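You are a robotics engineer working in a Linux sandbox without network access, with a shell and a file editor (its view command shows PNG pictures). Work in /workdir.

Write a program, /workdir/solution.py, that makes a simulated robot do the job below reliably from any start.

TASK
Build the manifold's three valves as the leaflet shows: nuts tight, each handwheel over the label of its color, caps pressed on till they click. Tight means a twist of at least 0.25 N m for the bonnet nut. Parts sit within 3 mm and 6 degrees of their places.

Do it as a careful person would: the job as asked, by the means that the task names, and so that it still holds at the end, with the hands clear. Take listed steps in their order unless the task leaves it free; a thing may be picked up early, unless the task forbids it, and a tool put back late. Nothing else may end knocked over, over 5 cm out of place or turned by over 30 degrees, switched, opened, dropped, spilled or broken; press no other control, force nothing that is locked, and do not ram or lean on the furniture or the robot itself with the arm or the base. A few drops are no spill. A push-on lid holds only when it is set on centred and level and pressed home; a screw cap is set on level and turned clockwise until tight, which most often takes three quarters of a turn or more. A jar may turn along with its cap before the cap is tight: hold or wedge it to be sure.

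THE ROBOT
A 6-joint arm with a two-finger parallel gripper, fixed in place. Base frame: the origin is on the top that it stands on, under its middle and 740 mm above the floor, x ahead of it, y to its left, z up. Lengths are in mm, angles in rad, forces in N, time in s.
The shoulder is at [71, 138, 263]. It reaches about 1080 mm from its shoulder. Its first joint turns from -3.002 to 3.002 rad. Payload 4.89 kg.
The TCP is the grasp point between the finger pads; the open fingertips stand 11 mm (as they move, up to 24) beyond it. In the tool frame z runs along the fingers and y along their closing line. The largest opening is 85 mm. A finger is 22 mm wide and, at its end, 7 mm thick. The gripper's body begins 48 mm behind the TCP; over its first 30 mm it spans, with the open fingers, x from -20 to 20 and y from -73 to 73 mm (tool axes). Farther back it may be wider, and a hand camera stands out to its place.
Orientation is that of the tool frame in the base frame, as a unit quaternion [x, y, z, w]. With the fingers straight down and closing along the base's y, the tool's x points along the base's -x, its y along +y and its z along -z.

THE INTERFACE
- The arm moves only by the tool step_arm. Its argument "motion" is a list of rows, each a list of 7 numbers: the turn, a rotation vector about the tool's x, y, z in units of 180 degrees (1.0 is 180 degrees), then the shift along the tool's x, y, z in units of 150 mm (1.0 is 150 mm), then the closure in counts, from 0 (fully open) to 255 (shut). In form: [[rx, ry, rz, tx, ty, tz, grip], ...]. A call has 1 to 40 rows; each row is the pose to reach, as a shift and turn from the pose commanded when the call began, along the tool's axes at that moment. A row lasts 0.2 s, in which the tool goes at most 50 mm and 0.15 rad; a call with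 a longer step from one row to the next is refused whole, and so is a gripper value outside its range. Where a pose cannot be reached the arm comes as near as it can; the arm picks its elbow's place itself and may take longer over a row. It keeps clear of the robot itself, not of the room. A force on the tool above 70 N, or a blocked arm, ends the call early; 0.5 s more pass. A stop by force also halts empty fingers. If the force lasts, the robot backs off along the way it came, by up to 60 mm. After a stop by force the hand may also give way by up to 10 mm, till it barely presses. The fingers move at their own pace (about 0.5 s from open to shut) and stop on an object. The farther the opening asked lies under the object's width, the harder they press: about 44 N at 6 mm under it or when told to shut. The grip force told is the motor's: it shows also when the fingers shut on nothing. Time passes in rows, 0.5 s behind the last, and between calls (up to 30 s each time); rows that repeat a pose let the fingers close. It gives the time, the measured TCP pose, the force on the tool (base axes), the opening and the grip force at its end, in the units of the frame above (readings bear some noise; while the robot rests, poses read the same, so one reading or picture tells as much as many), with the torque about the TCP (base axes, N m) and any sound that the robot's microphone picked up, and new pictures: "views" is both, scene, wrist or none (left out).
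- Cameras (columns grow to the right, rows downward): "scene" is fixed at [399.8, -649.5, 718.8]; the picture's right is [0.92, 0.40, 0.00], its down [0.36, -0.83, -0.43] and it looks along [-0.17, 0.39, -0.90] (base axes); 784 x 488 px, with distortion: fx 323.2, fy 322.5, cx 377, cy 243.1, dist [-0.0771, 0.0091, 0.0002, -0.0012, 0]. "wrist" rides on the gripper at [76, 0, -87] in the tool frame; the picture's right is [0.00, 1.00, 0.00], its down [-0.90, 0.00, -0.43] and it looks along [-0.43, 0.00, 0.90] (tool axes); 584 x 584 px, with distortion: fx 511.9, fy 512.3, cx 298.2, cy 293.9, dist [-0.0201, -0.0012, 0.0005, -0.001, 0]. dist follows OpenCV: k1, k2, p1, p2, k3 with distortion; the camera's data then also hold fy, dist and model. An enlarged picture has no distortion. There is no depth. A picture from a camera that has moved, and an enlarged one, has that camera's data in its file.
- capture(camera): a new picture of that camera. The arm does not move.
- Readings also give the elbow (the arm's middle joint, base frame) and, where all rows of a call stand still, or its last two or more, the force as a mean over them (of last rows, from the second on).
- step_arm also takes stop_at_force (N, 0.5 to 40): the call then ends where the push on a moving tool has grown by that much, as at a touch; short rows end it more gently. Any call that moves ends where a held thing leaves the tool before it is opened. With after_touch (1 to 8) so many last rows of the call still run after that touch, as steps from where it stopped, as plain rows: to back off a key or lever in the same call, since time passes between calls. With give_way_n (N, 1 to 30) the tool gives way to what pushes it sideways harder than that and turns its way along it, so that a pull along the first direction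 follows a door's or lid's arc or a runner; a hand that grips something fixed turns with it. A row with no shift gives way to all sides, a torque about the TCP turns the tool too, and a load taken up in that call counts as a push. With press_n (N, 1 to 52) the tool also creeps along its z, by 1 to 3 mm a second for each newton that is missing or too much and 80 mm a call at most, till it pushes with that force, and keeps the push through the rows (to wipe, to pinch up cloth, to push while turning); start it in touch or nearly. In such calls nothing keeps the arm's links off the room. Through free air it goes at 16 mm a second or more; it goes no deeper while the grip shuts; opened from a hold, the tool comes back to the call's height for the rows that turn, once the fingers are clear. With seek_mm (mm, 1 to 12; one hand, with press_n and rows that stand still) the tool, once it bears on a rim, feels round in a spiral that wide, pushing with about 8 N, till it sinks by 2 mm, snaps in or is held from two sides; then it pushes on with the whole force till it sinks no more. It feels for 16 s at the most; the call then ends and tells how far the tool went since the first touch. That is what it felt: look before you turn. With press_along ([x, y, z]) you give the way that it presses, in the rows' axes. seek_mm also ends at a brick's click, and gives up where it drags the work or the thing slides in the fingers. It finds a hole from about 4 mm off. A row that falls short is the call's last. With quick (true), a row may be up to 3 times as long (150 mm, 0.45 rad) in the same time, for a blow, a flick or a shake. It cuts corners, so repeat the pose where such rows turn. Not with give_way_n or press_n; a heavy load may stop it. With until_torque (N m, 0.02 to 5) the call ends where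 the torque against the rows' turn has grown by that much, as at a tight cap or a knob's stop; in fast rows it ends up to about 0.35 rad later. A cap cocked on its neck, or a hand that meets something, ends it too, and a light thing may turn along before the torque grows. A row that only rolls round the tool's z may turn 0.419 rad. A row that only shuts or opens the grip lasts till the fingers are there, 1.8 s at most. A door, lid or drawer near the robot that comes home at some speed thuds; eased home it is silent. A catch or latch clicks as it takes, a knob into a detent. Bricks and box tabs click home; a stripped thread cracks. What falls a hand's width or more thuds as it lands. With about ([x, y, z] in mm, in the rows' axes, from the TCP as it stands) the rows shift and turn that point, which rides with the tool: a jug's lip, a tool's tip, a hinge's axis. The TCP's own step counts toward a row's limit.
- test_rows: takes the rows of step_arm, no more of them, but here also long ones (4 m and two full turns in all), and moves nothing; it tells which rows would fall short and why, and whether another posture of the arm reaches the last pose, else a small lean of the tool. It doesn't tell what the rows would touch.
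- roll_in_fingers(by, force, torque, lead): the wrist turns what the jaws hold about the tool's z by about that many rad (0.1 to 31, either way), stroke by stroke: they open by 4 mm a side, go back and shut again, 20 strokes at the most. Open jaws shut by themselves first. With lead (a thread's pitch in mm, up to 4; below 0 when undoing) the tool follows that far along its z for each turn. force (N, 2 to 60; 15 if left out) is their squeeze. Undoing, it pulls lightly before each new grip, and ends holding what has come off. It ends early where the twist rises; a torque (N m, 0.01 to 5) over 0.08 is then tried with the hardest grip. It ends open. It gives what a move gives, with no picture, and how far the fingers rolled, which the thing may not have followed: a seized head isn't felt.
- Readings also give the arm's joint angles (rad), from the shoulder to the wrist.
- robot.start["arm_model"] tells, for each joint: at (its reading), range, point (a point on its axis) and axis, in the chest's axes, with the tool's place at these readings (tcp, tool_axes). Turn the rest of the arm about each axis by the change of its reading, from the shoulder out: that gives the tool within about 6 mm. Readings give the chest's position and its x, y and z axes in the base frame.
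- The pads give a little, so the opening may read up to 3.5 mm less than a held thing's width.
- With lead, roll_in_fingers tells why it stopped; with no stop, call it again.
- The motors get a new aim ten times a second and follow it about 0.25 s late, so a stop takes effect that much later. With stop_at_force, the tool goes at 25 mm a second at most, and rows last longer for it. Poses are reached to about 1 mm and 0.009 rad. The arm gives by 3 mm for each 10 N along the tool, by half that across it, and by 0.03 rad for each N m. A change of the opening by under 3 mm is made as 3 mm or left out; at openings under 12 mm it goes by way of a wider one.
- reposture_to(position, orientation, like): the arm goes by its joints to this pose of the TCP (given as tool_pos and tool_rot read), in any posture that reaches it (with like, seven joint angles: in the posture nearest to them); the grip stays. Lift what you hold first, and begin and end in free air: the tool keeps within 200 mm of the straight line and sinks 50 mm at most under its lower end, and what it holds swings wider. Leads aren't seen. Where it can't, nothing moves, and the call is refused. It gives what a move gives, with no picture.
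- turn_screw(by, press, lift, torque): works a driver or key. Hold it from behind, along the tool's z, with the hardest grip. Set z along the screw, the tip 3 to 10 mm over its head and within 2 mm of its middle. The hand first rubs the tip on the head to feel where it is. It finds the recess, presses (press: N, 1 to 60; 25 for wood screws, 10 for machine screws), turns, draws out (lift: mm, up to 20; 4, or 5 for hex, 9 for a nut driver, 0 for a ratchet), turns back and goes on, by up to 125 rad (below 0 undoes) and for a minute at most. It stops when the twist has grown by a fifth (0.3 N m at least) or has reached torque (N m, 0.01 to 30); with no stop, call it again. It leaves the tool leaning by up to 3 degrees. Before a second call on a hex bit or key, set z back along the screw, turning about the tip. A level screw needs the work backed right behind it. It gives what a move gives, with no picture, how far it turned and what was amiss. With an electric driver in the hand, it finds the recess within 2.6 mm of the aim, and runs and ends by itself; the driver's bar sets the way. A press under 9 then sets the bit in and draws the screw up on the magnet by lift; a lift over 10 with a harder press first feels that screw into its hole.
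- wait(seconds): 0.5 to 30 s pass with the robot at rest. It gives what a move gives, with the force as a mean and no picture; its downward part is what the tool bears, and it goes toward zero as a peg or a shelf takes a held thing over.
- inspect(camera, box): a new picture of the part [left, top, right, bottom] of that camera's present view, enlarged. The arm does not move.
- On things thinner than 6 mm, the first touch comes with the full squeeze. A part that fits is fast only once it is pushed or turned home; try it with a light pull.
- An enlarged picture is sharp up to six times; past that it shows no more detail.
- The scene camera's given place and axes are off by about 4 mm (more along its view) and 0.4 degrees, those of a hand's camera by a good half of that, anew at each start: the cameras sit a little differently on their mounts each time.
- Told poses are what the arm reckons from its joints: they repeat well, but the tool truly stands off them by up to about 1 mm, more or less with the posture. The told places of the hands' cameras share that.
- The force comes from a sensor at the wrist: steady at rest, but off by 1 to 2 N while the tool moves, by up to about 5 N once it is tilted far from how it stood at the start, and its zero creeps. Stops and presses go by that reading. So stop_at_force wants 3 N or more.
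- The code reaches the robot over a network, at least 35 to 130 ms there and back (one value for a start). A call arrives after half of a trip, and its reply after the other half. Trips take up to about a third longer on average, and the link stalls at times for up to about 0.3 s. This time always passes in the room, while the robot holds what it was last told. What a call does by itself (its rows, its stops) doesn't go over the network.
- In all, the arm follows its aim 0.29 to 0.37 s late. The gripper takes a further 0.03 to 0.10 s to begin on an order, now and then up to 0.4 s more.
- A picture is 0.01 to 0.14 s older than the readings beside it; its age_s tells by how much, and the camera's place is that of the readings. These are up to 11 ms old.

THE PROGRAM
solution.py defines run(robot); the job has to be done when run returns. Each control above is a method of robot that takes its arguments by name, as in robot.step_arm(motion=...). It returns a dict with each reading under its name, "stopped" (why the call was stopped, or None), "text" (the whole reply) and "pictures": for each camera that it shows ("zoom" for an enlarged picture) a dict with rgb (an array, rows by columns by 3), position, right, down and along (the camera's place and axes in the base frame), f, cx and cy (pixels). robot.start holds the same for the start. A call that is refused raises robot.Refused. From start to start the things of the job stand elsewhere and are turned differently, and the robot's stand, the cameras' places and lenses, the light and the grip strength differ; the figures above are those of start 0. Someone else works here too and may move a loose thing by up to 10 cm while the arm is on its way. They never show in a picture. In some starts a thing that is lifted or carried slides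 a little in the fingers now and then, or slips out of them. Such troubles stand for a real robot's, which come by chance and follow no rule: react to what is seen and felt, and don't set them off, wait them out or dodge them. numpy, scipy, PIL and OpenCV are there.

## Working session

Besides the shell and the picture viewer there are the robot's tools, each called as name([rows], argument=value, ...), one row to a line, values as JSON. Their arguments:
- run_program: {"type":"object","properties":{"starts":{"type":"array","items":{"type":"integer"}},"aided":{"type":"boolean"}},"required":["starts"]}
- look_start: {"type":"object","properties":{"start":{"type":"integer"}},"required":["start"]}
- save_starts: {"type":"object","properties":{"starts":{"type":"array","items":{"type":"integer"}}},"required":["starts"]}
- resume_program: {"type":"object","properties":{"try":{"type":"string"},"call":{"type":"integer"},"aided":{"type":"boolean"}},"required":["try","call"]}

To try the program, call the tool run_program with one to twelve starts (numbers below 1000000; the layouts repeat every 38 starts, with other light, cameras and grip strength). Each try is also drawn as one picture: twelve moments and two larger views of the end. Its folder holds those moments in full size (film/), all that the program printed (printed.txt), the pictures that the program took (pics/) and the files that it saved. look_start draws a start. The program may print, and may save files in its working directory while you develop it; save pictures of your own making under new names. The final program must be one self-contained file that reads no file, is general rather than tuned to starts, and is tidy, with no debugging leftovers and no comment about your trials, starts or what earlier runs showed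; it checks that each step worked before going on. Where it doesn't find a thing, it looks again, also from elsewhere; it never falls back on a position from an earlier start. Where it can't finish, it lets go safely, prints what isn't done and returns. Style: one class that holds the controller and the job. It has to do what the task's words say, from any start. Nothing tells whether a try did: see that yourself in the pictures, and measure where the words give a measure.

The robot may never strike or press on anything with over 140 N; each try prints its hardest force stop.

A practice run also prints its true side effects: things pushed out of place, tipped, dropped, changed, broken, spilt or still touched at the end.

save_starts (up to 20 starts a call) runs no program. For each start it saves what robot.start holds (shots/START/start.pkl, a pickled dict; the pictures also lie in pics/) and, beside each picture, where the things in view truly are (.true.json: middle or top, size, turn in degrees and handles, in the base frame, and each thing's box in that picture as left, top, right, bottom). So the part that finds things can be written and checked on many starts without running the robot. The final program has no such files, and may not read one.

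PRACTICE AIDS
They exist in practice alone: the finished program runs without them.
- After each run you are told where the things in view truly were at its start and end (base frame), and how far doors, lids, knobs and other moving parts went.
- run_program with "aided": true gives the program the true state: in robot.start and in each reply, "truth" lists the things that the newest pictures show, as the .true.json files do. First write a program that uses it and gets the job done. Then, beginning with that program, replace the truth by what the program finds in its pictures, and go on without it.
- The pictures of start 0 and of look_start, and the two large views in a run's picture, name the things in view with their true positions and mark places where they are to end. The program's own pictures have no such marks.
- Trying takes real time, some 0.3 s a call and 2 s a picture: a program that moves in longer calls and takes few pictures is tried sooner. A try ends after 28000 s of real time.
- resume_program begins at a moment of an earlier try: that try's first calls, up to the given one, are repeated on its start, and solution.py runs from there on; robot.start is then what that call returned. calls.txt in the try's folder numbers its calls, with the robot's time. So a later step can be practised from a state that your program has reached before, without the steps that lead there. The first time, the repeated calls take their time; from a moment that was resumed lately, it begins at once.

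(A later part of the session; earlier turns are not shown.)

```bash
cd /workdir && cat src/d_fit.py src/e_watch.py
```

```text
    # ------------------------------------------------------------------ fitting outlines to pictures

    @staticmethod
    def edges(shot, blur):
        """The picture's edges as a field of doubled angles; faint and strong edges count nearly alike."""
        if blur in shot.edges:
            return shot.edges[blur]
        level = np.log(cv2.GaussianBlur(shot.rgb, (0, 0), blur) + 10)
        dx, dy = (cv2.Sobel(level, cv2.CV_32F, *order) * blur / 8 for order in ((1, 0), (0, 1)))
        xx, yy, xy = ((a * b).sum(2) for a, b in ((dx, dx), (dy, dy), (dx, dy)))
        strength = np.sqrt(xx + yy) + 1e-6
        peak = cv2.dilate(strength, np.ones((2 * int(1.3 * blur + 0.5) + 1,) * 2))
        shot.edges[blur] = np.stack([xx - yy, 2 * xy], -1) / (strength * (peak + 0.03))[..., None]
        return shot.edges[blur]

    def matcher(self, shot, lines, pose, blur):
        """A function that scores (up to 1) how well lines, [point, tangent] each, show at poses near this one."""
        points = self.apply(pose, lines[:, 0])
        tangent = self.project(shot, points + lines[:, 1] @ pose[:3, :3].T) - self.project(shot, points)
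        angle = 2 * np.arctan2(tangent[:, 1], tangent[:, 0])
        wanted = -np.stack([np.cos(angle), np.sin(angle)], -1)
        scale = shot.lens[0, 0] / np.linalg.norm(pose[:3, 3] - shot.pose[:3, 3])
        field = self.edges(shot, 0.9 * 1.4 ** max(0, round(np.log(blur * scale / 0.9) / np.log(1.4))))

        def score(poses):
            placed = lines[:, 0] @ np.swapaxes(poses[:, :3, :3], 1, 2) + poses[:, None, :3, 3]
            return np.nan_to_num(self.lookup(shot, field, placed) * wanted).sum(-1).mean(-1)

        return score

    @staticmethod
    def grid(spans, counts):
        return np.array(list(product(*[np.linspace(-span, span, count) for span, count in zip(spans, counts)])))

    def climb(self, score, start, steps, rounds=5):
        """The nearby top of a function that scores many parameter sets at once: (parameters, score)."""
        best, pattern = np.array(start, float), self.grid(steps, [5 if len(steps) < 4 else 3] * len(steps))
        for shrink in 0.6 ** np.arange(rounds):
            scores = score(best + shrink * pattern)
            best = best + shrink * pattern[scores.argmax()]
        return best, scores.max()

    def ring_lines(self, radius, height, count):
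        points = self.circle(radius, height, count)
        return np.stack([points, np.cross(UP, points) / radius], 1)

    # ------------------------------------------------------------------ necks and camera calibration

    def find_neck(self, shot, guess, doubt):
        """The middle of a neck's top ring as this one picture shows it, or None."""
        lines = np.vstack([self.ring_lines(radius, 0.0, 60) for radius in NECK_RINGS])
        score = self.matcher(shot, lines, self.make_pose(guess), 0.4)
        tried = guess + self.grid((11, 11, 0), (56, 56, 1))
        start = tried[score(self.make_pose(tried)).argmax()]
        score = self.matcher(shot, lines, self.make_pose(start), 0.2)
        sight = (start - shot.pose[:3, 3]) / np.linalg.norm(start - shot.pose[:3, 3])
        axes = np.array([shot.pose[:3, 0], shot.pose[:3, 1], sight])
        shift, quality = self.climb(lambda shifts: score(self.make_pose(start + shifts @ axes)),
                                    [0, 0, 0], (0.5, 0.5, doubt), 7)
        return start + shift @ axes if quality > 0.4 else None

    def neck_shots(self, plan):
        """Close pictures of the necks, each with its neck's number, from the (neck below, height, roll) of the plan."""
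        shots = []
        for below, height, roll in plan:
            postures = self.upright_postures([*self.valves[below].neck[:2], height], roll)
            posture = next((posture for posture in postures if self.travel(posture)), None)
            if posture is None:
                continue
            self.line(self.links(posture).pose, rest=1)
            for index, valve in enumerate(self.valves):
                in_view = np.abs(self.project(self.lens_now(), valve.neck) - 292).max() < 262
                if index == below or height > 200 and in_view:
                    shots.append((index, self.close_up(valve.neck, 27)))
        return shots

    def sightings(self, shots, doubt):
        """(neck's number, tool's pose, neck in the camera's frame) for each picture that shows its neck."""
        found = []
        for index, shot in shots:
            shot.pose = shot.tool @ self.camera
            seen = self.find_neck(shot, self.valves[index].neck, doubt)
            if seen is not None:
                found.append((index, shot.tool, self.apply(np.linalg.inv(shot.pose), seen)))
        return found

    def measure_necks(self):
        """Rolls the hand over each neck; the necks' seeming motion tells how the camera really sits."""
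        shots = []
        for plan in NECK_VIEWS:
            shots += self.neck_shots(plan)
            if all(self.calibrate(self.sightings(shots, doubt)) for doubt in (3.0, 0.5)):
                return
        raise RuntimeError("the valves' necks could not be measured")

    def upright_postures(self, position, roll):
        """Free postures with the fingers straight down at that point, nearest to that roll first."""
        poses = self.make_pose(position, self.tool_axes(np.radians(np.arange(0, 360, 20))))
        postures = self.posture(np.concatenate([poses, poses]), np.repeat([False, True], len(poses)))
        flipped, gaps = postures[:, 4] > np.pi / 2, self.clearance(postures, self.opening)
        turned = np.abs(np.angle(np.exp(1j * (postures[:, 5] + np.pi * flipped - roll))))
        return [postures[index] for index in np.argsort(turned + 0.8 * flipped) if gaps[index] > 8][:2]

    def calibrate(self, sightings):
        """Finds the places of the camera and of the necks that agree with the sightings; False if these are too few."""
        if len(sightings) < 5 or len({index for index, _, _ in sightings}) < 3:
            return False
        guesses = np.array([[*valve.neck[:2], NECK_TOP] for valve in self.valves])

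        def unpack(numbers):
            camera = self.mount @ self.make_pose(numbers[:3], Rotation.from_rotvec(numbers[3:6] / 300).as_matrix())
            return camera, guesses + np.c_[numbers[7:].reshape(3, 2), np.full(3, numbers[6])]

        def misfit(numbers):
            camera, necks = unpack(numbers)
            errors = [numbers[:7] / [2, 2, 4, 1.3, 1.3, 1.3, 0.5], (necks[0] + necks[2] - 2 * necks[1])[:2] / 0.3,
                      [(np.linalg.norm(necks[2] - necks[0]) - 2 * PITCH) / 0.15]]
            for index, tool, seen in sightings:
                local = self.apply(np.linalg.inv(tool @ camera), necks[index])
                errors.append((local[:2] * seen[2] / local[2] - seen[:2]) / 0.15)
                errors.append([(local[2] - seen[2]) / (0.015 * seen[2])])
            return np.concatenate(errors)

        result = least_squares(misfit, np.zeros(13), loss="soft_l1", f_scale=2.0)
        self.note("calibration", result.x, result.fun[7:])
        self.camera, necks = unpack(result.x)
        self.note("necks", necks)
        along = necks[2] - necks[0]
        self.frame = self.make_pose([*necks[1, :2], 0.0], self.turn("z", np.arctan2(along[1], along[0])))
        for valve, neck in zip(self.valves, necks):
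            valve.neck = neck
        return True

    # ------------------------------------------------------------------ keeping track of the loose parts

    def floor_at(self, point):
        under = [block for block in self.floors if self.distance(np.r_[point[:2], 1.0], block) < 0]
        return max([2 * block.half[2] for block in under] + [0.0])

    def hides(self, shot, blocks, points):
        """Whether any of the points is outside the picture, or behind the hand or one of the blocks."""
        return np.any(self.lookup(shot, self.covered(shot, blocks).astype(np.float32), points) != 0)

    def still_there(self, shot, part):
        """False if the picture has a clear view of the part's place and doesn't show it there."""
        body = self.apply(part.pose, self.circle(0.8 * SHAPES[part.kind].radius, 0.7 * SHAPES[part.kind].height, 8))
        ahead = (self.middle(part) - shot.pose[:3, 3]) @ shot.pose[:3, 2] > 50
        if not ahead or self.hides(shot, self.solids([part]), body):
            return True
        return self.part_matcher(shot, part, part.pose, 1.0)(part.pose[None], parts=True)[1][0] > 0.2

    def candidates(self, shot):
        """(tone, point) for each patch of a part's colour that nothing known accounts for, the largest first."""
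        known = self.covered(shot, self.solids() + [self.by_manifold((0, LABEL_Y, LABEL_Z), (PITCH + 42, 14, 0))])
        found = []
        for tone in TONES:
            mask = (cv2.GaussianBlur(self.tones(shot)[tone], (0, 0), 1.5) > 0.35) & ~known
            mask = cv2.morphologyEx(mask.astype(np.uint8), cv2.MORPH_CLOSE, np.ones((7, 7)))
            count, _, boxes, centres = cv2.connectedComponentsWithStats(mask)
            points = self.at_height(shot, centres[1:], 14.0) if count > 1 else ()
            for (*_, width, height, area), point in zip(boxes[1:], points):
                scale = np.linalg.norm(point - shot.pose[:3, 3]) / shot.lens[0, 0]
                sized = area * scale ** 2 > 80 and 7 < min(width, height) * scale and max(width, height) * scale < 110
                on_bench = (self.in_manifold_frame(point)[1] > -390
                            and all(self.distance(point, block) > 8 for block in self.limits))
                if sized and on_bench and scale < 1.7:
                    found.append((-area * scale ** 2, tone, point))
        return [(tone, point) for _, tone, point in sorted(found, key=lambda item: item[0])]

    def identify(self, tone, point):
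        """The part that a close picture shows at that point, or None."""
        shot, floor = self.close_up(point, 50), self.floor_at(point)
        parts = [Record(kind=kind, colour=tone if tone in COLOURS else None) for kind in TONES[tone]]
        fits = [self.locate(shot, part, self.project(shot, point), floor, 0) for part in parts]
        if not any(self.convincing(fit, 0.55) for fit in fits):
            fits = [self.examine(shot, part, self.project(shot, point), floor) for part in parts]
        part, fit = max(zip(parts, fits), key=lambda pair: pair[1].evidence)
        self.note("identify", part.kind, fit.pose[:3, 3], fit.pose[2, 2], np.array([fit.edge, fit.face, fit.spill, fit.evidence]))
        part.pose = fit.pose
        return part if self.convincing(fit) else None

    def forget(self, *parts):
        self.parts = [part for part in self.parts if not any(part is other for other in parts)]

    def overlap(self, part, other):
        """Whether two records lie so close that they must stand for one and the same thing."""
        apart = np.linalg.norm(self.middle(other) - self.middle(part))
        return (apart < 0.7 * (SHAPES[other.kind].radius + SHAPES[part.kind].radius)
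                or self.distance(self.middle(other), self.outline(part)[0]) < 0)

    def notice(self, shot):
        """Brings the list of loose parts up to date with the present view."""
        self.forget(*[part for part in self.parts if not self.still_there(shot, part)])
        found = []
        for tone, point in self.candidates(shot)[:14]:
            if any(self.hides(shot, self.outline(part), point) for part in found):
                continue
            part = self.identify(tone, point)
            if part is None:
                continue
            found.append(part)
            twins = [other for other in self.parts if self.overlap(part, other)]
            if twins and (twins[0].kind, twins[0].colour) == (part.kind, part.colour):
                twins[0].pose = self.axis_turned(twins[0].pose, part.pose)
            else:
                self.forget(*twins)
                self.parts.append(part)

    def inspect_bench(self, point, distance=500.0):
        """Looks for loose parts round that point; returns the picture, or None if the arm can't get there."""
        shot = self.look_at(point, distance)
        if shot is not None:
            self.notice(shot)
        return shot

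    def comb_bench(self, enough):
        """Looks the bench over, each time where most is unseen, and then again from nearer, until there is enough."""
        for distance in (500.0, 380.0):
            unseen = self.on_manifold(*np.mgrid[-600:601:30, -360:451:30].reshape(2, -1), 10.0)
            unseen = unseen[np.all([self.distance(unseen, block) > 10 for block in self.limits + self.solids()], 0)]
            for _ in range(25):
                if enough() or not len(unseen):
                    break
                apart = np.linalg.norm(unseen[:, None] - unseen, axis=-1)
                likely = 1 / (200 + np.linalg.norm(unseen - self.last_lost, axis=1))
                target = (np.exp(-(apart / 120) ** 2) @ likely).argmax()
                shot, left = self.inspect_bench(unseen[target], distance), apart[target] > 45
                if shot is not None:
                    blind = cv2.dilate(self.covered(shot, self.solids()).astype(np.float32), np.ones((25, 25)),
                                       borderType=cv2.BORDER_CONSTANT, borderValue=1)
                    far = np.linalg.norm(unseen - shot.pose[:3, 3], axis=1) > 1.5 * distance
                    left &= far | (self.lookup(shot, blind, unseen) != 0)
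                self.note("comb", unseen[target], len(unseen), left.sum())
                unseen = unseen[left]

    def pinpoint(self, part):
        """Checks what is round the part and measures it in a close picture; says whether it is there."""
        self.notice(self.view())
        if not any(part is other for other in self.parts):
            return False
        point = self.middle(part)
        shot = self.close_up(point, SHAPES[part.kind].height / 2 + SHAPES[part.kind].radius + 8)
        fit = self.examine(shot, part, self.project(shot, point), self.floor_at(point))
        if fit.pose[:3, 2] @ part.pose[:3, 2] < -0.9:  # seen end for end now: that has to be clearly the better fit
            former = self.refine(shot, part, part.pose, np.eye(6)[:2], (1.0, 0.5, 0.25))
            if former.evidence > fit.evidence - 0.04 * (1 + len(self.misses_at(part))):
                fit = former
        self.keep("hover", shot, part, fit.pose, part.pose)
        if self.convincing(fit):
            part.pose = self.axis_turned(part.pose, fit.pose)
        return self.convincing(fit)

    def look_for(self, part):
        """Looks afresh at the place where the part was."""
        self.last_lost = np.r_[self.middle(part)[:2], 0.0]
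        shot = self.look_at(self.last_lost, 420.0)
        self.forget(part)
        if shot is not None:
            self.notice(shot)

    def look_after_drop(self):
        """Lets a part that has left the fingers come to rest, and looks for it under the hand."""
        part, self.held = self.held, None
        print(f"A {part.kind} fell out of the fingers.")
        part.pose = self.make_pose([*(self.pose @ part.in_hand)[:2, 3], 0.0])
        self.reading = self.robot.wait(seconds=2)
        self.look_for(part)

    def measure_hold(self):
        """Looks how the part sits in the fingers now; says whether it was seen there."""
        part, shape = self.held, SHAPES[self.held.kind]
        middle = self.apply(self.pose @ part.in_hand, [0, 0, shape.height / 2])
        shot = self.close_up(middle, shape.height / 2 + shape.radius + 10)
        expected = shot.tool @ part.in_hand
        still, slid = self.fit_hold(shot, part)
        small = (np.linalg.norm((still.pose - expected)[:3, 3]) < 1.4 and slid.pose[:3, 2] @ expected[:3, 2] > 0.997
                 and np.linalg.norm((slid.pose - expected)[:3, 3]) < 4.5)
        fit = still if small or slid.evidence < still.evidence + 0.06 or slid.edge < still.edge else slid
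        self.note("SLID" if fit is slid else "still")
        self.keep("hold", shot, part, fit.pose, expected)
        if fit.edge > 0.3:
            if fit is slid:
                print(f"A {part.kind} slid in the fingers.")
            part.in_hand = np.linalg.inv(shot.tool) @ self.axis_turned(expected, fit.pose)
        return max(still.edge, slid.edge) > 0.2
```

```bash
cd /workdir && sed -n 1,235p src/f_job.py
```

```text
    # ------------------------------------------------------------------ picking

    def backed(self, poses, ways):
        """The poses after the ways back from them; the turns are about the middle of the pads."""
        along, up, yaw, lean = ways.reshape(-1, 4).T
        poses = np.broadcast_to(poses, ways.shape[:-1] + (4, 4)).reshape(-1, 4, 4)
        axes = self.turn("z", yaw) @ poses[:, :3, :3] @ self.turn("y", lean)
        pads = poses[:, :3, 3] + (12 - along[:, None]) * poses[:, :3, 2] + up[:, None] * UP
        return self.make_pose(pads - 12 * axes[..., 2], axes).reshape(ways.shape[:-1] + (4, 4))

    def best_stations(self, poses, awkward, opening, ignore, ways, least=1.0, twisting=False):
        """Yields (posture, pose, station): the easiest of the poses, each with a free station a short way back from it.

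        The hand keeps the least gap on that way. With twisting, ways on which it also turns are tried as well.
        """
        flipped = np.repeat([False, True], len(poses))
        poses = np.concatenate([poses, poses])
        postures = self.posture(poses, flipped)
        gaps = self.clearance(postures, opening, ignore)
        moved = np.abs(postures[:, 5] - self.posture(self.pose)[5])
        span = np.hypot(postures[:, 1], postures[:, 2])
        cost = (np.tile(awkward, 2) + 30 * flipped + 25 * (flipped != self.flipped)
                + 3 * moved + 3 * np.abs(postures[:, 5])
                + np.clip(25 + span - self.longest, 0, None) + 0.6 * np.clip(200 - span, 0, None))
        best = [index for index in np.argsort(cost + self.tightness(gaps))[:300] if gaps[index] > least]
        if not best:
            return
        ways = np.repeat(np.array(ways, float)[:, None], 300 if twisting else len(best), 1)
        best = np.resize(best, ways.shape[1])
        poses, postures, flipped, cost, gaps = (values[best] for values in (poses, postures, flipped, cost, gaps))
        if twisting:
            twists = self.random.uniform([-30, 28, -0.2, -0.2], [35, 40, 0.2, 0.2], (40, len(best), 4))
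            twists[..., 1] += twists[..., 0] * poses[:, 2, 2]
            ways = np.concatenate([ways, twists])
        stages = self.posture(np.array([self.backed(poses, share * ways) for share in (0.3, 0.6, 1)]), flipped)
        stands, stations = stages[-1], self.backed(poses, ways)
        smooth = np.abs(stands[..., 5] - postures[:, 5]) < 1
        room = np.minimum(self.clearance(stages, opening, ignore).min(0), gaps) * smooth
        cost = cost + self.tightness(room) + 8 * np.minimum(np.arange(len(ways)), 6)[:, None]
        for _ in range(8):
            way, index = np.unravel_index(np.argmin(np.where(room > least, cost, np.inf)), cost.shape)
            if room[way, index] <= least:
                return
            yield stands[way, index], poses[index], stations[way, index]
            room[np.linalg.norm((stands - stands[way, index]) * METRIC, axis=-1) < 60] = 0

    @staticmethod
    def tightness(gaps):
        return 0.8 * np.clip(16 - gaps, 0, None) ** 2

    @staticmethod
    def rest_costs(kind, swing):
        """For a part swung that far in the fingers, how good each of LEANS is for setting it down.

        Upright is best. An overturned part gets there by way of its side.
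        """
        tilt = np.abs(np.angle(np.exp(1j * (np.asarray(swing)[..., None] - LEANS))))
        cost = np.select([tilt <= SHAPES[kind].tips, np.abs(tilt - 1.53) < 0.06, tilt > np.pi - 0.2],
                         [80 * tilt, 150.0, 400.0], np.inf)
        return cost + 30 * np.abs(LEANS) + 200 * np.clip(np.abs(LEANS - 0.15) - 0.85, 0, None), tilt

    def grasps(self, part, grip, tight):
        """Poses whose pads lie well on the part's sides, clear of what it rests on, and how awkward each is.

        For a tight corner there are more of them, also with only the pads' ends or edges on the part.
        """
        spin, swing = np.radians(list(product(range(0, 360, 5), range(-180, 180, 3 if tight else 6)))).T
        axes = part.pose[:3, :3] @ self.tool_axes(spin, swing)
        usable = (axes[:, 2, 2] < -np.cos(1.17)) & (np.abs(axes[:, 2, 1]) < 0.45)
        axes, swing = axes[usable], swing[usable]
        across, deep = np.array(list(product(np.arange(-10, 10.1, 1), np.arange(0, 16.1, 0.5)))).T
        sin, cos = np.sin(swing)[:, None], np.cos(swing)[:, None]
        middle, half = np.mean(grip.band), np.ptp(grip.band) / 2
        covered = sum((np.abs(across + along * sin) < 10.5) & (deep + along * cos > 0)
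                      for along in np.linspace(-half, half, 15)) * half / 7.5

        def lowest_tip(up):
            x, y, z = np.split(up, 3, 1)
            return -across * x + deep * z - 11 * np.abs(x) - grip.width / 2 * np.abs(y)

        centre = self.apply(part.pose, [0, 0, middle])
        over_floor = centre[2] - part.pose[2, 3] + self.depth(part.kind, part.pose[2, 2]) + lowest_tip(axes[:, 2])
        over_hold = middle + lowest_tip(np.c_[sin, 0 * sin, -cos]) - grip.hold
        sticks_out = np.clip(-over_hold, 0, None) * (5.0 if grip.band[0] else 0.7 * (cos > -0.3))
        merit = np.where(over_floor >= 2.4, covered - sticks_out - 0.15 * np.abs(across) - 0.02 * deep, -99)
        biases = [0] + tight * [-np.abs(across - 5), -np.abs(across + 5), across - 1.5 * deep, -across - 1.5 * deep]
        best = np.concatenate([(merit + bias * (merit > 3) - 99 * (merit < 3)).argmax(1) for bias in biases])
        row = np.arange(len(best)) % len(axes)
        axes, swing, merit = axes[row], swing[row], merit[row, best]
        on_pad = np.c_[across[best], 0 * best, self.tip_reach(grip.width) - deep[best]]
        poses = self.make_pose(centre - (axes @ on_pad[..., None])[..., 0], axes)
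        lean = np.arccos(np.clip(-axes[:, 2, 2], -1, 1))
        eyes = poses[:, :3, 3] + axes @ (self.camera[:3, 3] - [0, 0, 75])
        hidden = np.clip(0.6 * SHAPES[part.kind].radius - self.sight_gap(eyes, self.middle(part), [part]), 0, 12)
        awkward = (20 * (lean > 0.05) + 55 * lean + 150 * np.abs(axes[:, 2, 1]) + 8 * np.clip(7 - merit, 0, None)
                   + self.rest_costs(part.kind, swing)[0].min(1) + 6 * hidden + np.abs(across[best]))
        for tried in self.misses_at(part):
            awkward += 70 * ((axes * tried).sum((1, 2)) > 2.5)
        good = (merit > 1) & np.isfinite(awkward)
        return poses[good], awkward[good]

    def hover_over(self, part):
        """Goes to where the part can be seen and gripped; returns the grip, its pose and the station back from it."""
        grips = [SHAPES[part.kind]] + SPARE_GRIPS.get(part.kind, []) * int(part.pose[2, 2] < 0.7)
        for grip, tight in product(grips, (False, True)):
            self.opening = grip.width + (9 if tight else 15)
            for posture, grasp, station in self.best_stations(*self.grasps(part, grip, tight), self.opening, [part],
                                                              WAYS_BACK, 1.0 if tight else 3.0, tight):
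                self.note("station", tight, grip.width, posture, np.degrees(np.arccos(min(1, -grasp[2, 2]))), (station - grasp)[:3, 3])
                if self.travel(posture, then=[grasp], views="wrist"):
                    return Record(grip=grip, grasp=grasp, station=station)
        return None

    def holding(self):
        return self.held is not None and self.reading["width"] > 3.5

    def swing(self):
        """How far the held part's axis is turned away from the fingers, about their closing line."""
        return np.arctan2(self.held.in_hand[0, 2], -self.held.in_hand[2, 2])

    def misses_at(self, part):
        """The tool's axes in the failed attempts on the part where it lies now."""
        return [axes for point, axes in self.misses if np.linalg.norm(point - self.middle(part)) < 12]

    def pick(self, part):
        """Takes the part up if it lies as planned for; else its record is brought up to date for another go."""
        planned, middle, misses = part.pose, self.middle(part), len(self.misses_at(part))
        plan = self.hover_over(part) if misses < 4 else None
        if plan is None:
            self.note("NOWAY", part.kind, planned[:3, 3])
            self.misses += [(middle, np.zeros((3, 3)))] * 2
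            if misses:
                self.rake(part)
            self.look_for(part)
            return
        if not self.pinpoint(part):
            self.note("MOVED", part.kind, planned[:3, 3])
            self.misses.append((middle, plan.grasp[:3, :3]))
            self.look_for(part)
            return
        grasp, station = part.pose @ np.linalg.inv(planned) @ np.array([plan.grasp, plan.station])
        way = self.between(grasp, station, (0, 0.3, 0.6, 0.85))
        if (np.linalg.norm((grasp - plan.grasp)[:3, 3]) > 8 or planned[:3, 2] @ part.pose[:3, 2] < 0.98
                or self.clearance(self.posture(np.array(way)), self.opening, [part]).min() < -1):
            self.note("REPLAN", part.kind, planned[:3, 3], part.pose[:3, 3], part.pose[2, 2])
            self.misses.append((middle, np.zeros((3, 3))))
            return
        self.line(way[-1], rest=1)
        if self.line(grasp, step=5, stop_at_force=6):
            opening = self.opening
            self.jaws(0, rest=1)
            if abs(self.reading["width"] - plan.grip.width) < 6:
                self.held = part
                part.in_hand = np.linalg.inv(self.pose) @ part.pose
                part.in_hand[1, 3] -= self.apply(part.in_hand, [0, 0, np.mean(plan.grip.band)])[1]
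            else:
                self.note("MISGRIP", self.reading["width"])
                self.jaws(opening)
        if self.held is None:
            self.note("NOTHELD")
            self.misses.append((middle, grasp[:3, :3]))
        self.withdraw(station)

    def rake(self, part):
        """Drags a part that can't be gripped where it lies into the open, with the shut fingers on its top."""
        shape = SHAPES[part.kind]
        grasps = self.grasps(part, shape, False)[0]
        shifts = np.vstack([self.circle(length, 0, 12) for length in (45, 90)])
        tracks = shifts[:, None] * np.linspace(0.15, 1, 8)[:, None]
        free = np.min([self.distance(self.middle(part) + tracks, block).min(1) for block in self.obstacles([part])], 0)
        rooms = [self.clearance(self.posture(self.shifted(grasps, shift), False), shape.width + 15, [part]).max()
                 for shift in shifts]
        gains = np.minimum(rooms, 2 * (free - shape.radius) + 15) - 0.05 * np.linalg.norm(shifts, axis=1)
        rolling = np.abs(shifts @ np.cross(UP, part.pose[:3, 2])) / np.linalg.norm(shifts, axis=1)
        gains *= 1 - 0.9 * rolling
        yaw, lean, roll = self.random.uniform(0, [2 * np.pi, 1.1, 2 * np.pi], (4000, 3)).T
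        axes = self.tool_axes(yaw, lean) @ self.turn("z", roll)
        tips = np.c_[np.clip(axes[:, 2, :2] / 0.2, -1, 1) * [-11, -7], np.full(len(axes), self.tip_reach(0))]
        touches = self.make_pose([*self.middle(part)[:2], self.top_of(part)] - (axes @ tips[..., None])[..., 0], axes)
        self.opening = 0.0
        retreats = [(0, 50, 0, 0), (0, 25, 0, 0)]
        for posture, touch, _ in self.best_stations(touches, 60 * lean, 0.0, [part], retreats, 4.0):
            way = self.posture(self.make_pose(touch[:3, 3] + tracks, touch[:3, :3]), posture[4] > np.pi / 2)
            usable = np.where(self.clearance(way, 0.0, [part]).min(1) > 3, gains, 0.0)
            shift = shifts[usable.argmax()]
            self.note("rake", posture, shift, usable.max())
            if usable.max() > 0 and self.travel(posture, then=[touch, self.shifted(touch, shift)]):
                self.line(self.shifted(touch, -12 * UP), step=3, stop_at_force=4)
                self.nudge(shift, step=2, press_n=6, press_along=(-self.pose[2, :3]).tolist(), give_way_n=15)
                self.withdraw(self.shifted(self.pose, 28 * UP))
                part.pose = self.shifted(part.pose, shift)
                return

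    def let_go(self):
        part = self.held
        self.jaws(SHAPES[part.kind].width + 15)
        part.pose, self.held = self.pose @ part.in_hand, None

    def set_down(self):
        """Sets the held part on a free spot of the bench, as nearly upright as its hold allows."""
        part, shape = self.held, SHAPES[self.held.kind]
        costs = self.rest_costs(part.kind, self.swing())[0]
        leans = np.flatnonzero(costs < costs.min() + 60)
        spots = self.free_spots()
        spot, lean, yaw = np.array(list(product(range(len(spots)), leans, range(0, 360, 15)))).T
        axes = self.tool_axes(np.radians(yaw), LEANS[lean])
        placed = self.make_pose([0, 0, 0], axes) @ part.in_hand
        tips = self.tip_reach(shape.width) * axes[:, 2, 2] - 11 * np.abs(axes[:, 2, 0])
        lowest = np.minimum(placed[:, 2, 3] - self.depth(part.kind, placed[:, 2, 2]), tips - 1)
        poses = self.make_pose(spots[spot] - np.c_[placed[:, :2, 3], lowest], axes)
        awkward = costs[lean] + 3 * spot
        for posture, pose, station in self.best_stations(poses, awkward, shape.width + 15, [part], [(0, 60, 0, 0)]):
            arrived = self.travel(posture, then=[pose])
            if not self.holding():
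                return
            if arrived:
                swing = self.swing()
                self.measure_hold()
                if abs(self.swing() - swing) < max(0.07, shape.tips / 3):
                    self.line(self.shifted(pose, 16 * UP), step=15)
                    self.line(self.shifted(pose, -8 * UP), step=3, stop_at_force=4)
                    self.let_go()
                    self.withdraw(station)
                    self.look_for(part)
                return

    def free_spots(self):
        """Points of the bench in front of the manifold with nothing near, the handiest first."""
        spots = self.on_manifold(*np.array(list(product(np.arange(-240, 241, 30), np.arange(-220, -119, 25)))).T)
        room = np.min([self.distance(spots + 8 * UP, block) for block in self.obstacles()], 0)
        reach = np.linalg.norm((spots - self.base)[:, :2], axis=1)
        cost = np.clip(90 - room, 0, None) + 0.3 * np.clip(np.abs(reach - 590) - 70, 0, None)
        return spots[np.argsort(cost)[:8]]
```

```bash
cd /workdir && sed -n 236,460p src/f_job.py; cat src/r_stress.py
```

```text
    # ------------------------------------------------------------------ fitting

    def held_foot(self):
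        return (self.pose @ self.held.in_hand)[:3, 3]

    def fit_to_mount(self):
        """Whether the part sits in the fingers so that it can go onto a valve as it is."""
        shape, swing = SHAPES[self.held.kind], self.swing()
        tips = np.array([[x, 0, self.tip_reach(shape.width)] for x in (-11, 11)])
        heights = self.apply(np.linalg.inv(self.held.in_hand), tips)[:, 2]
        return abs(swing) < 0.45 and shape.hold - 4 < heights.min() and heights.mean() < shape.band[1] - 2

    def carrying(self, valve, height, spin):
        """The tool's pose that has the held part upright on the valve's axis, its foot at that height."""
        return self.make_pose([*valve.neck[:2], height], self.turn("z", spin)) @ np.linalg.inv(self.held.in_hand)

    def spin(self):
        x_axis = (self.pose @ self.held.in_hand)[:3, 0]
        return np.arctan2(x_axis[1], x_axis[0])

    def carry_to(self, valve):
        """Brings the held part over the valve; says whether it is there."""
        shape = SHAPES[self.held.kind]
        poses = self.carrying(valve, shape.seat, np.radians(np.arange(0, 360, 10)))
        retreats = [(0, shape.entry + 16 + shape.height / 2 - shape.seat, 0, 0)]
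        for posture, pose, _ in self.best_stations(poses, np.zeros(len(poses)), shape.width + 15, [valve, self.held],
                                                   retreats):
            arrived = self.travel(posture, then=[pose])
            if arrived or not self.holding():
                return self.holding()
        return False

    def press(self, force, seek=False):
        """Pushes straight down with that force, giving way sideways or feeling for the hole; then eases off."""
        options = {"seek_mm": 3} if seek else {"give_way_n": 1}
        self.send([self.pose] * 9, press_n=force, press_along=(-self.pose[2, :3]).tolist(), **options)
        load = self.reading["force"][2] - 2
        if load > 1:
            self.nudge(GIVE * load * UP, step=1.5)

    def set_on(self, valve, seek):
        """Lowers the held part onto the valve; says whether it is far enough on to be let go."""
        shape, spin = SHAPES[self.held.kind], self.spin()
        self.line(self.carrying(valve, shape.entry + 14, spin), step=5, rest=1, stop_at_force=6)
        self.line(self.carrying(valve, shape.entry + 6, spin), step=5, rest=1, stop_at_force=6)
        for push in range(3 if seek else 2):
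            if not self.holding():
                return False
            if push == 0:
                self.line(self.carrying(valve, shape.seat + 1, spin), step=3, stop_at_force=5)
            else:
                self.press(shape.push, seek=push == 2)
                self.line(self.shifted(self.pose, (shape.seat - self.held_foot()[2]) * UP), step=3, stop_at_force=5)
            self.note("lowered", self.held_foot() - valve.neck * [1, 1, 0])
            if self.held_foot()[2] < shape.on and self.holding():
                return True
        self.withdraw(self.shifted(self.pose, (shape.entry + 24 - self.held_foot()[2]) * UP))
        return False

    def over_valve(self, valve, height):
        """The upright pose on the valve's axis that is nearest to the present one."""
        across = self.pose[:3, 1]
        return self.make_pose([*valve.neck[:2], height], self.tool_axes(np.arctan2(across[0], -across[1])))

    def go_over(self, valve):
        """Brings the empty hand over the valve; says whether it is there."""
        poses = self.make_pose([*valve.neck[:2], 180], self.tool_axes(np.radians(np.arange(0, 360, 15))))
        stations = self.best_stations(poses, np.zeros(len(poses)), self.opening, [], [(0, 20, 0, 0)])
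        return any(self.travel(posture) for posture, _, _ in stations)

    def feel_top(self, valve, kind, force=0):
        """Touches the part's top with the fingertips, and presses if asked; returns how far it stands over its seat."""
        shape = SHAPES[kind]
        home = shape.seat + shape.height + self.tip_reach(shape.span)
        clear = max(home + 24, 176)
        self.withdraw(self.shifted(self.pose, (clear - self.pose[2, 3]) * UP))
        self.opening = shape.span
        self.line(self.over_valve(valve, clear), rest=3)
        self.line(self.over_valve(valve, clear - 4), rest=1)
        self.line(self.over_valve(valve, home - 5), step=4, stop_at_force=5)
        if force and self.pose[2, 3] > home + (-3 if kind == "cap" else 1):
            self.press(force)
        height = self.pose[2, 3] - home
        self.note("height", kind, height)
        self.withdraw(self.over_valve(valve, clear))
        return height

    def screw_down(self, valve, foot):
        """Turns the nut until the twist asked for is reached; says whether it was."""
        self.opening = SHAPES["nut"].width + 15
        self.line(self.over_valve(valve, max(self.pose[2, 3], 110)), step=15, rest=3)
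        self.line(self.over_valve(valve, foot + 3 + self.tip_reach(SHAPES["nut"].width)), step=5, stop_at_force=6)
        for _ in range(4):
            self.reading = self.robot.roll_in_fingers(by=28, force=20, torque=NUT_TORQUE, lead=1.6)
            self.opening = self.reading["width"]
            if "torque asked" in self.reading["text"]:
                return True
        return False

    def fasten(self, valve, kind):
        """Makes the part on the valve fast and checks it by touch; returns whether it is home, None if it is gone."""
        tight = kind != "nut"
        for force in (25, 38, 50, 50, 50, 50):
            height = self.feel_top(valve, kind, force * (kind != "nut"))
            if height < -2.4:
                return None
            if tight and height < 1.8 and (kind != "cap" or "snap" in self.heard or "click" in self.heard):
                return True
            if kind == "nut":
                tight = self.screw_down(valve, SHAPES["nut"].seat + height)
        return False

    def fit(self, valve, tries):
        """Puts the held part on the valve; says whether it was let go there."""
        part = self.held
        if not self.carry_to(valve):
            return False
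        if not (self.measure_hold() or tries > 2) or not self.fit_to_mount():
            return False
        self.heard = ""
        if not self.set_on(valve, seek=tries > 0):
            return False
        self.let_go()
        self.forget(part)
        return True

    # ------------------------------------------------------------------ the job

    def choose(self, kind, valve):
        """The handiest part for this step. Looks the bench over again, also from elsewhere, if none is known."""
        def fitting():
            return [part for part in self.parts
                    if part.kind == kind and part.colour in (None, valve.colour) and len(self.misses_at(part)) < 8]

        self.comb_bench(fitting)
        return min(fitting(), default=None,
                   key=lambda part: np.linalg.norm(part.pose[:3, 3] - valve.neck) + 400 * len(self.misses_at(part)))

    def build(self, kind, valve):
        """One step of the leaflet on one valve; says whether it is done."""
        tries = 0
        for _ in range(60):
            if self.held is not None and not self.holding():
                self.note("DROPPED", self.pose[:3, 3])
                self.look_after_drop()
            elif self.held is None:
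                part = self.choose(kind, valve)
                if part is None:
                    return self.go_over(valve) and bool(self.fasten(valve, kind))
                self.note("pick", kind, part.pose[:3, 3], part.pose[2, 2])
                self.pick(part)
            elif not self.fit_to_mount() or tries % 3 == 2:
                self.note("SETDOWN", tries, self.swing())
                tries += tries % 3 == 2
                self.set_down()
            elif self.fit(valve, tries):
                home = self.fasten(valve, kind)
                if home is not None:
                    return home
                self.note("GONE")
            else:
                self.note("RETRY")
                tries += 1
        return False

    def prepare(self):
        """Finds the manifold, what stands round it, and the loose parts."""
        self.find_manifold()
        shots = []
        for points in (LOOKS, MORE_LOOKS):
            shots += self.look_round(points)
            if self.map_room(shots):
                self.measure_necks()
                if self.map_room(shots):
                    for x, y in LOOKS:
                        self.inspect_bench(self.on_manifold(x, y))
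                    self.note("parts", len(self.parts), *[part.kind for part in self.parts])
                    return
        raise RuntimeError("the leaflet was not found, so the room behind the manifold is unknown")

    def assemble(self):
        """The leaflet's steps in their order. A valve on which a step fails gets no later parts."""
        self.prepare()
        for step, (kind, shape) in enumerate(SHAPES.items()):
            for valve in self.valves:
                if len(valve.done) == step:
                    if self.build(kind, valve):
                        valve.done.append(kind)
                    valve.outline.append((shape.radius, shape.seat + shape.height))
                    self.empty_hand()

    def empty_hand(self):
        """Sets down what is still held: on a free spot, or else on whatever is straight below."""
        for _ in range(3):
            if self.holding():
                self.set_down()
        if self.holding():
            above = self.pose
            self.nudge(-above[2, 3] * UP, step=5, stop_at_force=4)
            self.let_go()
            self.withdraw(above)
        self.held = None

    def stand_clear(self):
        """Ends with the hand empty and high over the work."""
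        self.empty_hand()
        if self.frame is not None:
            self.look_at(self.frame[:3, 3], 450.0)

    def report(self):
        if not self.valves:
            print("Not done: all three valves")
        for valve in self.valves:
            if len(valve.done) < len(SHAPES):
                print(f"Not done on the {valve.colour} valve:", ", ".join(list(SHAPES)[len(valve.done):]))

    def run(self):
        for stage in (self.assemble, self.stand_clear):
            try:
                stage()
            except Exception as trouble:
                print("Stopped:", repr(trouble))
        self.report()

class Dev(ValveBuilder):
    def note(s,*a): s.robot.note(*a)
    def keep(s,tag,shot,part,pose,prior):
        with open('keep.pkl','ab') as o: _pickle.dump(dict(i=s.robot._i,tag=tag,kind=part.kind,colour=part.colour,pose=pose,prior=prior,cam=shot.pose,tool=shot.tool,lens=shot.lens,opening=shot.opening,wood=s.wood['wrist']),o)
class Stress(Dev):
    def prepare(s):
        super().prepare()
        rng=np.random.default_rng(int(abs(s.robot.start['tool_pos'][0])*10))
        for kind in ('cartridge','nut','cover','wheel','cap','cap'):
            c=[p for p in s.parts if p.kind==kind and p.pose[2,2]>0.9]
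            if not c: continue
            s.pick(c[rng.integers(len(c))])
            if s.held is None: continue
            for _ in range(40):
                pose=s.make_pose(s.on_manifold(rng.uniform(-220,220),rng.uniform(-170,-90),rng.uniform(130,180)),s.tool_axes(rng.uniform(0,6.28),rng.uniform(0,1.0)))
                po=s.posture(pose,False)
                if s.clearance(po[None],60)[0]>20 and s.travel(po): break
            s.jaws(70); s.note('STRESS drop',kind,s.pose[:3,3]); s.look_after_drop()
        s.note('STRESSED',*[p.kind+str(round(p.pose[2,2])) for p in s.parts]); print('--')
def run(robot):
    Stress(Guard(robot,1800,12000)).run()
```

```bash
cd /workdir && sed -n '125,285p' src/b_arm.py; cat src/e_room.py
```

```text
                blocks += self.outline(part)
        return blocks

    def outline(self, part):
        shape = SHAPES[part.kind]
        return [self.block(self.middle(part), [0, 0, shape.height / 2], shape.radius, part.pose[:3, :3])]

    def gap_to_mast(self, arm):
        """Seen from above: how far the arm's links stay from the mast on the robot's plate."""
        upper, fore = (arm.elbow - self.base) / self.upper_arm, (arm.wrist1 - arm.elbow) / self.forearm
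        housing = arm.elbow + 40 * arm.across + 17.4 * upper - 14.5 * fore
        limbs = [(self.base + 138 * arm.across, arm.elbow + 138 * arm.across, 55),
                 (housing, housing + 120 * arm.across, 102), (arm.elbow + 61 * fore, arm.elbow + 81 * fore, 76),
                 (arm.elbow, arm.wrist1, 54), (arm.wrist1 - 53 * fore, arm.wrist1 - 30 * fore, 86),
                 (arm.wrist1, arm.wrist2, 80), (arm.wrist2, arm.wrist2 + 100 * arm.link, 72)]
        gaps = []
        for a, b, radius in limbs:
            limb, mast = (b - a)[..., :2], MAST - a[..., :2]
            part = np.clip((limb * mast).sum(-1) / ((limb * limb).sum(-1) + 1e-9), 0, 1)
            gaps.append(np.linalg.norm(mast - part[..., None] * limb, axis=-1) - radius)
        return np.min(gaps, 0)

    def clearance(self, postures, opening, ignore=()):
        """For each posture the least gap, up to 40 mm, between the arm and anything known."""
        flat = postures.reshape(-1, 6)
        arm, hand = self.links(flat), self.hand_spheres(opening, ignore)
        hand_points = hand[:, :3] @ np.swapaxes(arm.pose[:, :3, :3], 1, 2) + arm.pose[:, None, :3, 3]
        arm_points = [arm.wrist1 + (arm.elbow - arm.wrist1) * part for part in (0.0, 0.15, 0.3, 0.5)]
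        arm_points += [arm.wrist1 + offset * arm.across for offset in (-25, 45, 90)]
        arm_points += [arm.wrist2 + offset * arm.link for offset in (-30, 0, 30, 60)]
        points = np.concatenate([hand_points, np.stack(arm_points, 1)], 1)
        radii = np.r_[hand[:, 3], np.full(len(arm_points), 45.0)]
        lowest = points[..., 2] - radii
        gap = np.minimum(lowest[:, radii > 10].min(1), 40.0)
        gap = np.where(self.in_reach(flat, arm), np.minimum(gap, 2 * self.gap_to_mast(arm)), -1000.0)
        for part in (0.0, 0.12, 0.25, 0.4, 0.6):
            centre = self.base + (arm.elbow - self.base) * part + 140 * arm.across
            gaps = np.linalg.norm(points - centre[:, None], axis=-1) - radii - (68 if part == 0 else 52)
            gap = np.minimum(gap, gaps.min(1))
        for block in self.obstacles(ignore):
            extent = np.abs(block.pose[:3, :3]) @ (block.half + [block.rounding, block.rounding, 0]) + 40
            live = np.flatnonzero(gap > -25)
            near = (np.abs(points[live] - block.pose[:3, 3]) < extent + radii[:, None]).all(-1)
            which, sphere = np.nonzero(near[:, :len(hand)] if block is self.mast else near)
            np.minimum.at(gap, live[which], self.distance(points[live[which], sphere], block) - radii[sphere])
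        return gap.reshape(postures.shape[:-1])

    # ------------------------------------------------------------------ motion

    @property
    def pose(self):
        return self.make_pose(self.reading["tool_pos"], Rotation.from_quat(self.reading["tool_rot"]).as_matrix())

    @property
    def flipped(self):
        return self.reading["joint angles"][5] < 0

    def rows(self, poses):
        """The rows of step_arm for these poses, with the present opening."""
        local = np.linalg.inv(self.pose) @ np.array(poses)
        turns = Rotation.from_matrix(local[:, :3, :3]).as_rotvec() / np.pi
        for before, turn in zip(turns, turns[1:]):
            if np.linalg.norm(turn - before) > 1.0:
                turn -= 2 * turn / np.linalg.norm(turn)
        closure = np.full((len(local), 1), np.clip(255 * (1 - self.opening / 85), 0, 255))
        return np.hstack([turns, local[:, :3, 3] / 150, closure]).tolist()

    def send(self, poses, **options):
        """Moves through the poses; says whether the move ran to its end."""
        self.reading = self.robot.step_arm(motion=self.rows(poses), **options)
        self.heard += "".join(line for line in self.reading["text"].splitlines() if line.startswith("heard"))
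        return not self.reading["stopped"] and "out of reach" not in self.reading["text"]

    def between(self, start, goal, shares):
        shares = np.reshape(shares, (-1, 1))
        turn = Rotation.from_matrix(start[:3, :3].T @ goal[:3, :3]).as_rotvec()
        return list(self.make_pose(start[:3, 3] + shares * (goal - start)[:3, 3],
                                   start[:3, :3] @ Rotation.from_rotvec(shares * turn).as_matrix()))

    def line(self, goal, step=44.0, rest=0, **options):
        """Moves straight to the pose in steps of that length, and rests there for so many rows."""
        length = np.linalg.norm((goal - self.pose)[:3, 3])
        turn = Rotation.from_matrix(self.pose[:3, :3].T @ goal[:3, :3]).magnitude()
        count = int(np.ceil(max(min(length / step, 36), turn / 0.13, 1)))
        return self.send(self.between(self.pose, goal, np.arange(1, count + 1) / count) + [goal] * rest, **options)

    def nudge(self, shift, **options):
        return self.line(self.shifted(self.pose, shift), **options)

    def withdraw(self, goal):
        """Leaves whatever the hand is at in a straight line, gently at first."""
        for _ in range(3):
            length = np.linalg.norm((goal - self.pose)[:3, 3])
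            steps = np.r_[1.5, 3, 6, 11, 18, np.arange(26, length, 12)]
            if length < 3 or self.send(self.between(self.pose, goal, np.r_[steps[steps < length] / length, 1])):
                return

    def jaws(self, opening, rest=0):
        self.opening = float(np.clip(opening, 0, 85))
        self.line(self.pose, rest=rest)

    def sample(self, corners, spacing):
        """Postures along straight legs, so close that no step is longer than that part of a row."""
        path = []
        for a, b in zip(corners, corners[1:]):
            poses = self.links(np.linspace(a, b, 21)).pose
            moves = np.linalg.inv(poses[:-1]) @ poses[1:]
            shift = max(np.linalg.norm(moves[:, :3, 3], axis=1).max(), np.abs((b - a) * METRIC).max() / 20) / 44
            turn = Rotation.from_matrix(moves[:, :3, :3]).magnitude().max() / 0.13
            count = int(np.ceil(20 * max(shift, turn) / spacing - 0.01))
            path += list(np.linspace(a, b, count + 1)[1:])
        return np.array(path or [corners[-1]])

    def room_check(self, ends, margin):
        """A test of postures on a way between two ends: clear by the margin, and over the loose parts."""
        end_gaps, end_tcps = self.clearance(ends, self.opening), self.links(ends).pose[:, :3, 3]
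        hand = self.hand_spheres(self.opening)
        tallest = max([self.top_of(part) for part in self.parts if part is not self.held] + [25.0])
        cruise = tallest + 10 + (hand[:, 2] + hand[:, 3]).max()

        def check(postures):
            away = np.linalg.norm((postures[..., None, :] - ends) * METRIC, axis=-1)
            need = np.minimum(margin, (np.clip(end_gaps, -20, None) - 2 + 0.05 * away).min(-1))
            tcp = self.links(postures).pose[..., None, :3, 3]
            aside = np.linalg.norm((tcp - end_tcps)[..., :2], axis=-1)
            floor = np.minimum(cruise, (end_tcps[:, 2] - 8 + 0.3 * aside).min(-1))
            return (self.clearance(postures, self.opening) > need) & (tcp[..., 0, 2] > floor)

        return check

    def raised(self, posture, height, pull_in):
        """The posture with the tool at least that high and the wrist drawn in by up to that much."""
        posture = posture.copy()
        posture[2] += max(0.0, height - self.links(posture).pose[2, 3])
        posture[1] = min(max(posture[1] - pull_in, min(posture[1], 330.0), 220.0 * (height > 0)),
                         np.sqrt(max((self.longest - 1) ** 2 - posture[2] ** 2, 0.0)))
        return posture

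    def routes(self, a, b):
        """Yields free ways between two postures: up, across and down if that will do, else by a search."""
        ends = np.array([a, b])
        check = self.room_check(ends, 25)
        for height, pull_in in product((0, 130, 190, 250, 330, 400), (0, 120)):
            corners = [a, self.raised(a, height, pull_in), self.raised(b, height, pull_in), b]
            if check(self.sample(corners, 0.3)).all():
                yield corners
        for margin in (16, 6):
            check = self.room_check(ends, margin)
            corners = self.search(ends, check)
            if corners:
                yield self.straightened(corners, check)

    def search(self, ends, check):
        """Grows a tree of free postures from each end until the two meet."""
        trees = [Record(nodes=end[None], parents=[None]) for end in ends]
        spread = np.array([0.5, 250, 250, 0.8, 0.8, 0.7])
        for turn in range(160):
            tree, other = trees[turn % 2], trees[1 - turn % 2]
            aims = self.random.integers(len(other.nodes), size=10)
            near = tree.nodes[self.random.integers(len(tree.nodes), size=25)]
            targets = np.vstack([other.nodes[aims], near + self.random.normal(size=near.shape) * 90 / METRIC,

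    # ------------------------------------------------------------------ the room

    def look_round(self, points):
        """Pictures of the bench, taken from high up while the room behind the manifold is still unknown."""
        self.limits = [self.by_manifold((0, 560, 145), (1500, 500, 145)),
                       self.by_manifold((0, 860, 700), (1500, 500, 700)),
                       self.by_manifold((0, 0, 75), (1500, 1500, 75))]
        shots = [self.look_at(self.on_manifold(x, y)) for x, y in points]
        return [shot for shot in shots if shot is not None]

    def fingers(self, shot):
        """An image that is 1 where the picture shows the fingers."""
        if shot.fingers is None:
            shot.fingers = np.zeros(shot.rgb.shape[:2], np.float32)
            tip, half = self.tip_reach(shot.opening), shot.opening / 2
            pad = [(11.5, half + y, tip - z) for y, z in ((0, -0.5), (7.5, -0.5), (22, 30), (22, 45), (0, 45))]
            links = [(19, half + y, tip - 42) for y in (-2, 26)] + [(19, y, -62) for y in (0, 56 + half / 3)]
            for outline, side in product((pad, links), (-1, 1)):
                corners = np.vstack([np.array(outline) * (face, side, 1) for face in (-1, 1)])
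                pixels = self.project(shot, self.apply(shot.tool, corners)).astype(np.int32)
                cv2.fillConvexPoly(shot.fingers, cv2.convexHull(pixels), 1.0)
        return shot.fingers

    def covered(self, shot, blocks):
        """Where the picture shows the hand or one of the blocks."""
        mask = cv2.dilate(self.fingers(shot).astype(np.uint8), np.ones((15, 15)))
        for block in blocks:
            corners = self.grid(block.half, np.clip(block.half // 12, 2, 20).astype(int))
            points = self.apply(block.pose, (corners[:, None] + self.circle(block.rounding + 3, 0, 12)).reshape(-1, 3))
            points = points[(points - shot.pose[:3, 3]) @ shot.pose[:3, 2] > 15]
            if len(points):
                cv2.fillConvexPoly(mask, cv2.convexHull(self.project(shot, points).astype(np.int32)), 1)
        return mask > 0

    def plan_views(self, shots, image, height):
        """Each shot's image as it would look from straight above, in the manifold's frame; NaN where hidden."""
        points = self.on_manifold(*np.meshgrid(PLAN, PLAN), height)
        views = []
        for shot in shots:
            self.tones(shot)
            shot.pose = shot.tool @ self.camera
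            values = np.where(self.covered(shot, self.solids(self.parts)), np.float32(np.nan), image(shot))
            views.append(self.lookup(shot, values, points))
        return np.array(views)

    def find_border(self, views, outline, allowed, limit):
        """The pose in the manifold's frame at which the views are most clearly higher inside the outline than outside.

        The outline is [x, y, outward x, outward y] for each of its points. None if it shows at no allowed cell.
        """
        tried = np.argwhere(allowed)
        best = (0.28, None)
        for yaw in np.radians(np.arange(-8, 8.1, 1)) if len(tried) else ():
            point, out = (np.reshape(outline, (-1, 2, 2)) @ self.turn("z", yaw)[:2, :2].T).transpose(1, 0, 2)[..., ::-1]
            inner, outer = (np.clip(tried[:, None] + np.round((point + side * out) / 3).astype(int), 0, len(PLAN) - 1)
                            for side in (-1, 1))
            contrast = views[:, inner[..., 0], inner[..., 1]] - views[:, outer[..., 0], outer[..., 1]]
            scores = np.nan_to_num(np.clip(contrast, -limit, limit)).mean(2).sum(0) / limit
            ties = tried[scores > scores.max() - 0.02 * abs(scores.max())].mean(0)
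            pose = self.make_pose([*(PLAN[0] + 3 * ties[::-1]), 0], self.turn("z", yaw))
            best = max(best, (scores.max(), pose), key=lambda item: item[0])
        return best[1]

    def map_room(self, shots):
        """Measures the leaflets, the walls and the other things on the bench; says whether a leaflet was found."""
        self.furniture, self.floors = [], [self.by_manifold((0, 0, LABEL_Z / 2), (161, 63.5, LABEL_Z / 2))]
        grey = np.fmin.reduce(self.plan_views(shots, lambda shot: shot.cool - shot.warm, 0.0), keepdims=True)
        self.furniture = self.leaflets(grey)
        if not self.furniture:
            return False
        self.limits = [self.by_manifold((1100, 0, 80), (500, 300, 80))] + self.walls(grey)
        self.floors += self.holders(shots)
        self.furniture += self.clutter(shots)
        return True

    def leaflets(self, grey):
        """Both faces and the footprint of each folded card that stands behind the manifold."""
        x, y = np.meshgrid(PLAN, PLAN)
        wide, deep = CARD
        card = [(along, -deep, 0, -5) for along in np.linspace(10 - wide, wide - 10, 24)]
        card += [(side * wide, along, side * 5, 0) for side in (-1, 1) for along in np.linspace(8 - deep, deep - 8, 12)]
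        behind, blocks = (y > 190) & (y < 340) & (x > -350), []
        for _ in range(3):
            pose = self.find_border(grey, card, behind, 0.15)
            if pose is None:
                break
            behind &= np.abs(x - pose[0, 3]) > 2 * wide
            pose = self.frame @ pose
            for foot in (-deep, deep):
                run, rise = RIDGE[0] - foot, RIDGE[1]
                blocks.append(self.block(self.apply(pose, [0, foot + run / 2, rise / 2]),
                                         [wide + 2, np.hypot(run, rise) / 2, 4], 0,
                                         pose[:3, :3] @ self.turn("x", np.arctan2(rise, run))))
            blocks.append(self.block(pose[:3, 3], [wide, deep, 1], 0, pose[:3, :3]))
        return blocks

    def walls(self, grey):
        """Blocks beyond the bench's rear and left edges."""
        x, y = np.meshgrid(PLAN, PLAN)
        rear = self.find_border(grey, [(at, 0, 0, -8) for at in range(-600, 601, 15)], (x == 0) & (y > 320), 0.15)
        left = self.find_border(grey, [(0, at, 8, 0) for at in range(-300, 301, 15)], (y == 0) & (x < -470), 0.15)
        sides = ((rear, (0, 502, 500), (1500, 500, 500)), (rear, (0, 488, 830), (1500, 500, 500)),
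                 (left, (-505, 0, 500), (500, 1500, 500)))
        return [self.block(self.apply(self.frame @ pose, centre), half, 0, (self.frame @ pose)[:3, :3])
                for pose, centre, half in sides if pose is not None]

    def holders(self, shots):
        """The cartridge holder, known by its row of dark holes, if it stands beside the manifold."""
        x, y = np.meshgrid(PLAN, PLAN)
        dark = self.plan_views(shots, lambda shot: -shot.light, 2 * HOLDER[2])
        holes = [(*(11 * out[:2] + (0, at)), *(4 * out[:2])) for at in HOLDER_HOLES for out in self.circle(1, 0, 8)]
        pose = self.find_border(dark, holes, (np.abs(np.abs(x) - 260) < 80) & (np.abs(y) < 130), 0.4)
        if pose is None:
            return []
        pose = self.frame @ pose
        return [self.block(pose[:3, 3] + HOLDER[2] * UP, HOLDER, 0, pose[:3, :3])]

    def clutter(self, shots):
        """Columns over the things on the bench that are too large to be parts."""
        grey = np.fmin.reduce(self.plan_views(shots, lambda shot: shot.cool - shot.warm, 0.0))
        points = self.on_manifold(*np.meshgrid(PLAN, PLAN), 5.0)
        taken = (np.nan_to_num(grey) > 0.15) & np.all([self.distance(points, block) > 10 for block in self.limits], 0)
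        taken = cv2.morphologyEx(taken.astype(np.uint8), cv2.MORPH_OPEN, np.ones((3, 3)))
        columns = []
        for contour in cv2.findContours(taken, cv2.RETR_EXTERNAL, cv2.CHAIN_APPROX_SIMPLE)[0]:
            centre, radius = cv2.minEnclosingCircle(PLAN[contour[:, 0]].astype(np.float32))
            if 55 < radius < 110 and 9 * cv2.contourArea(contour) > 1.4 * radius ** 2:
                columns.append(self.column(self.on_manifold(*centre), radius + 2, 40))
        return columns
```

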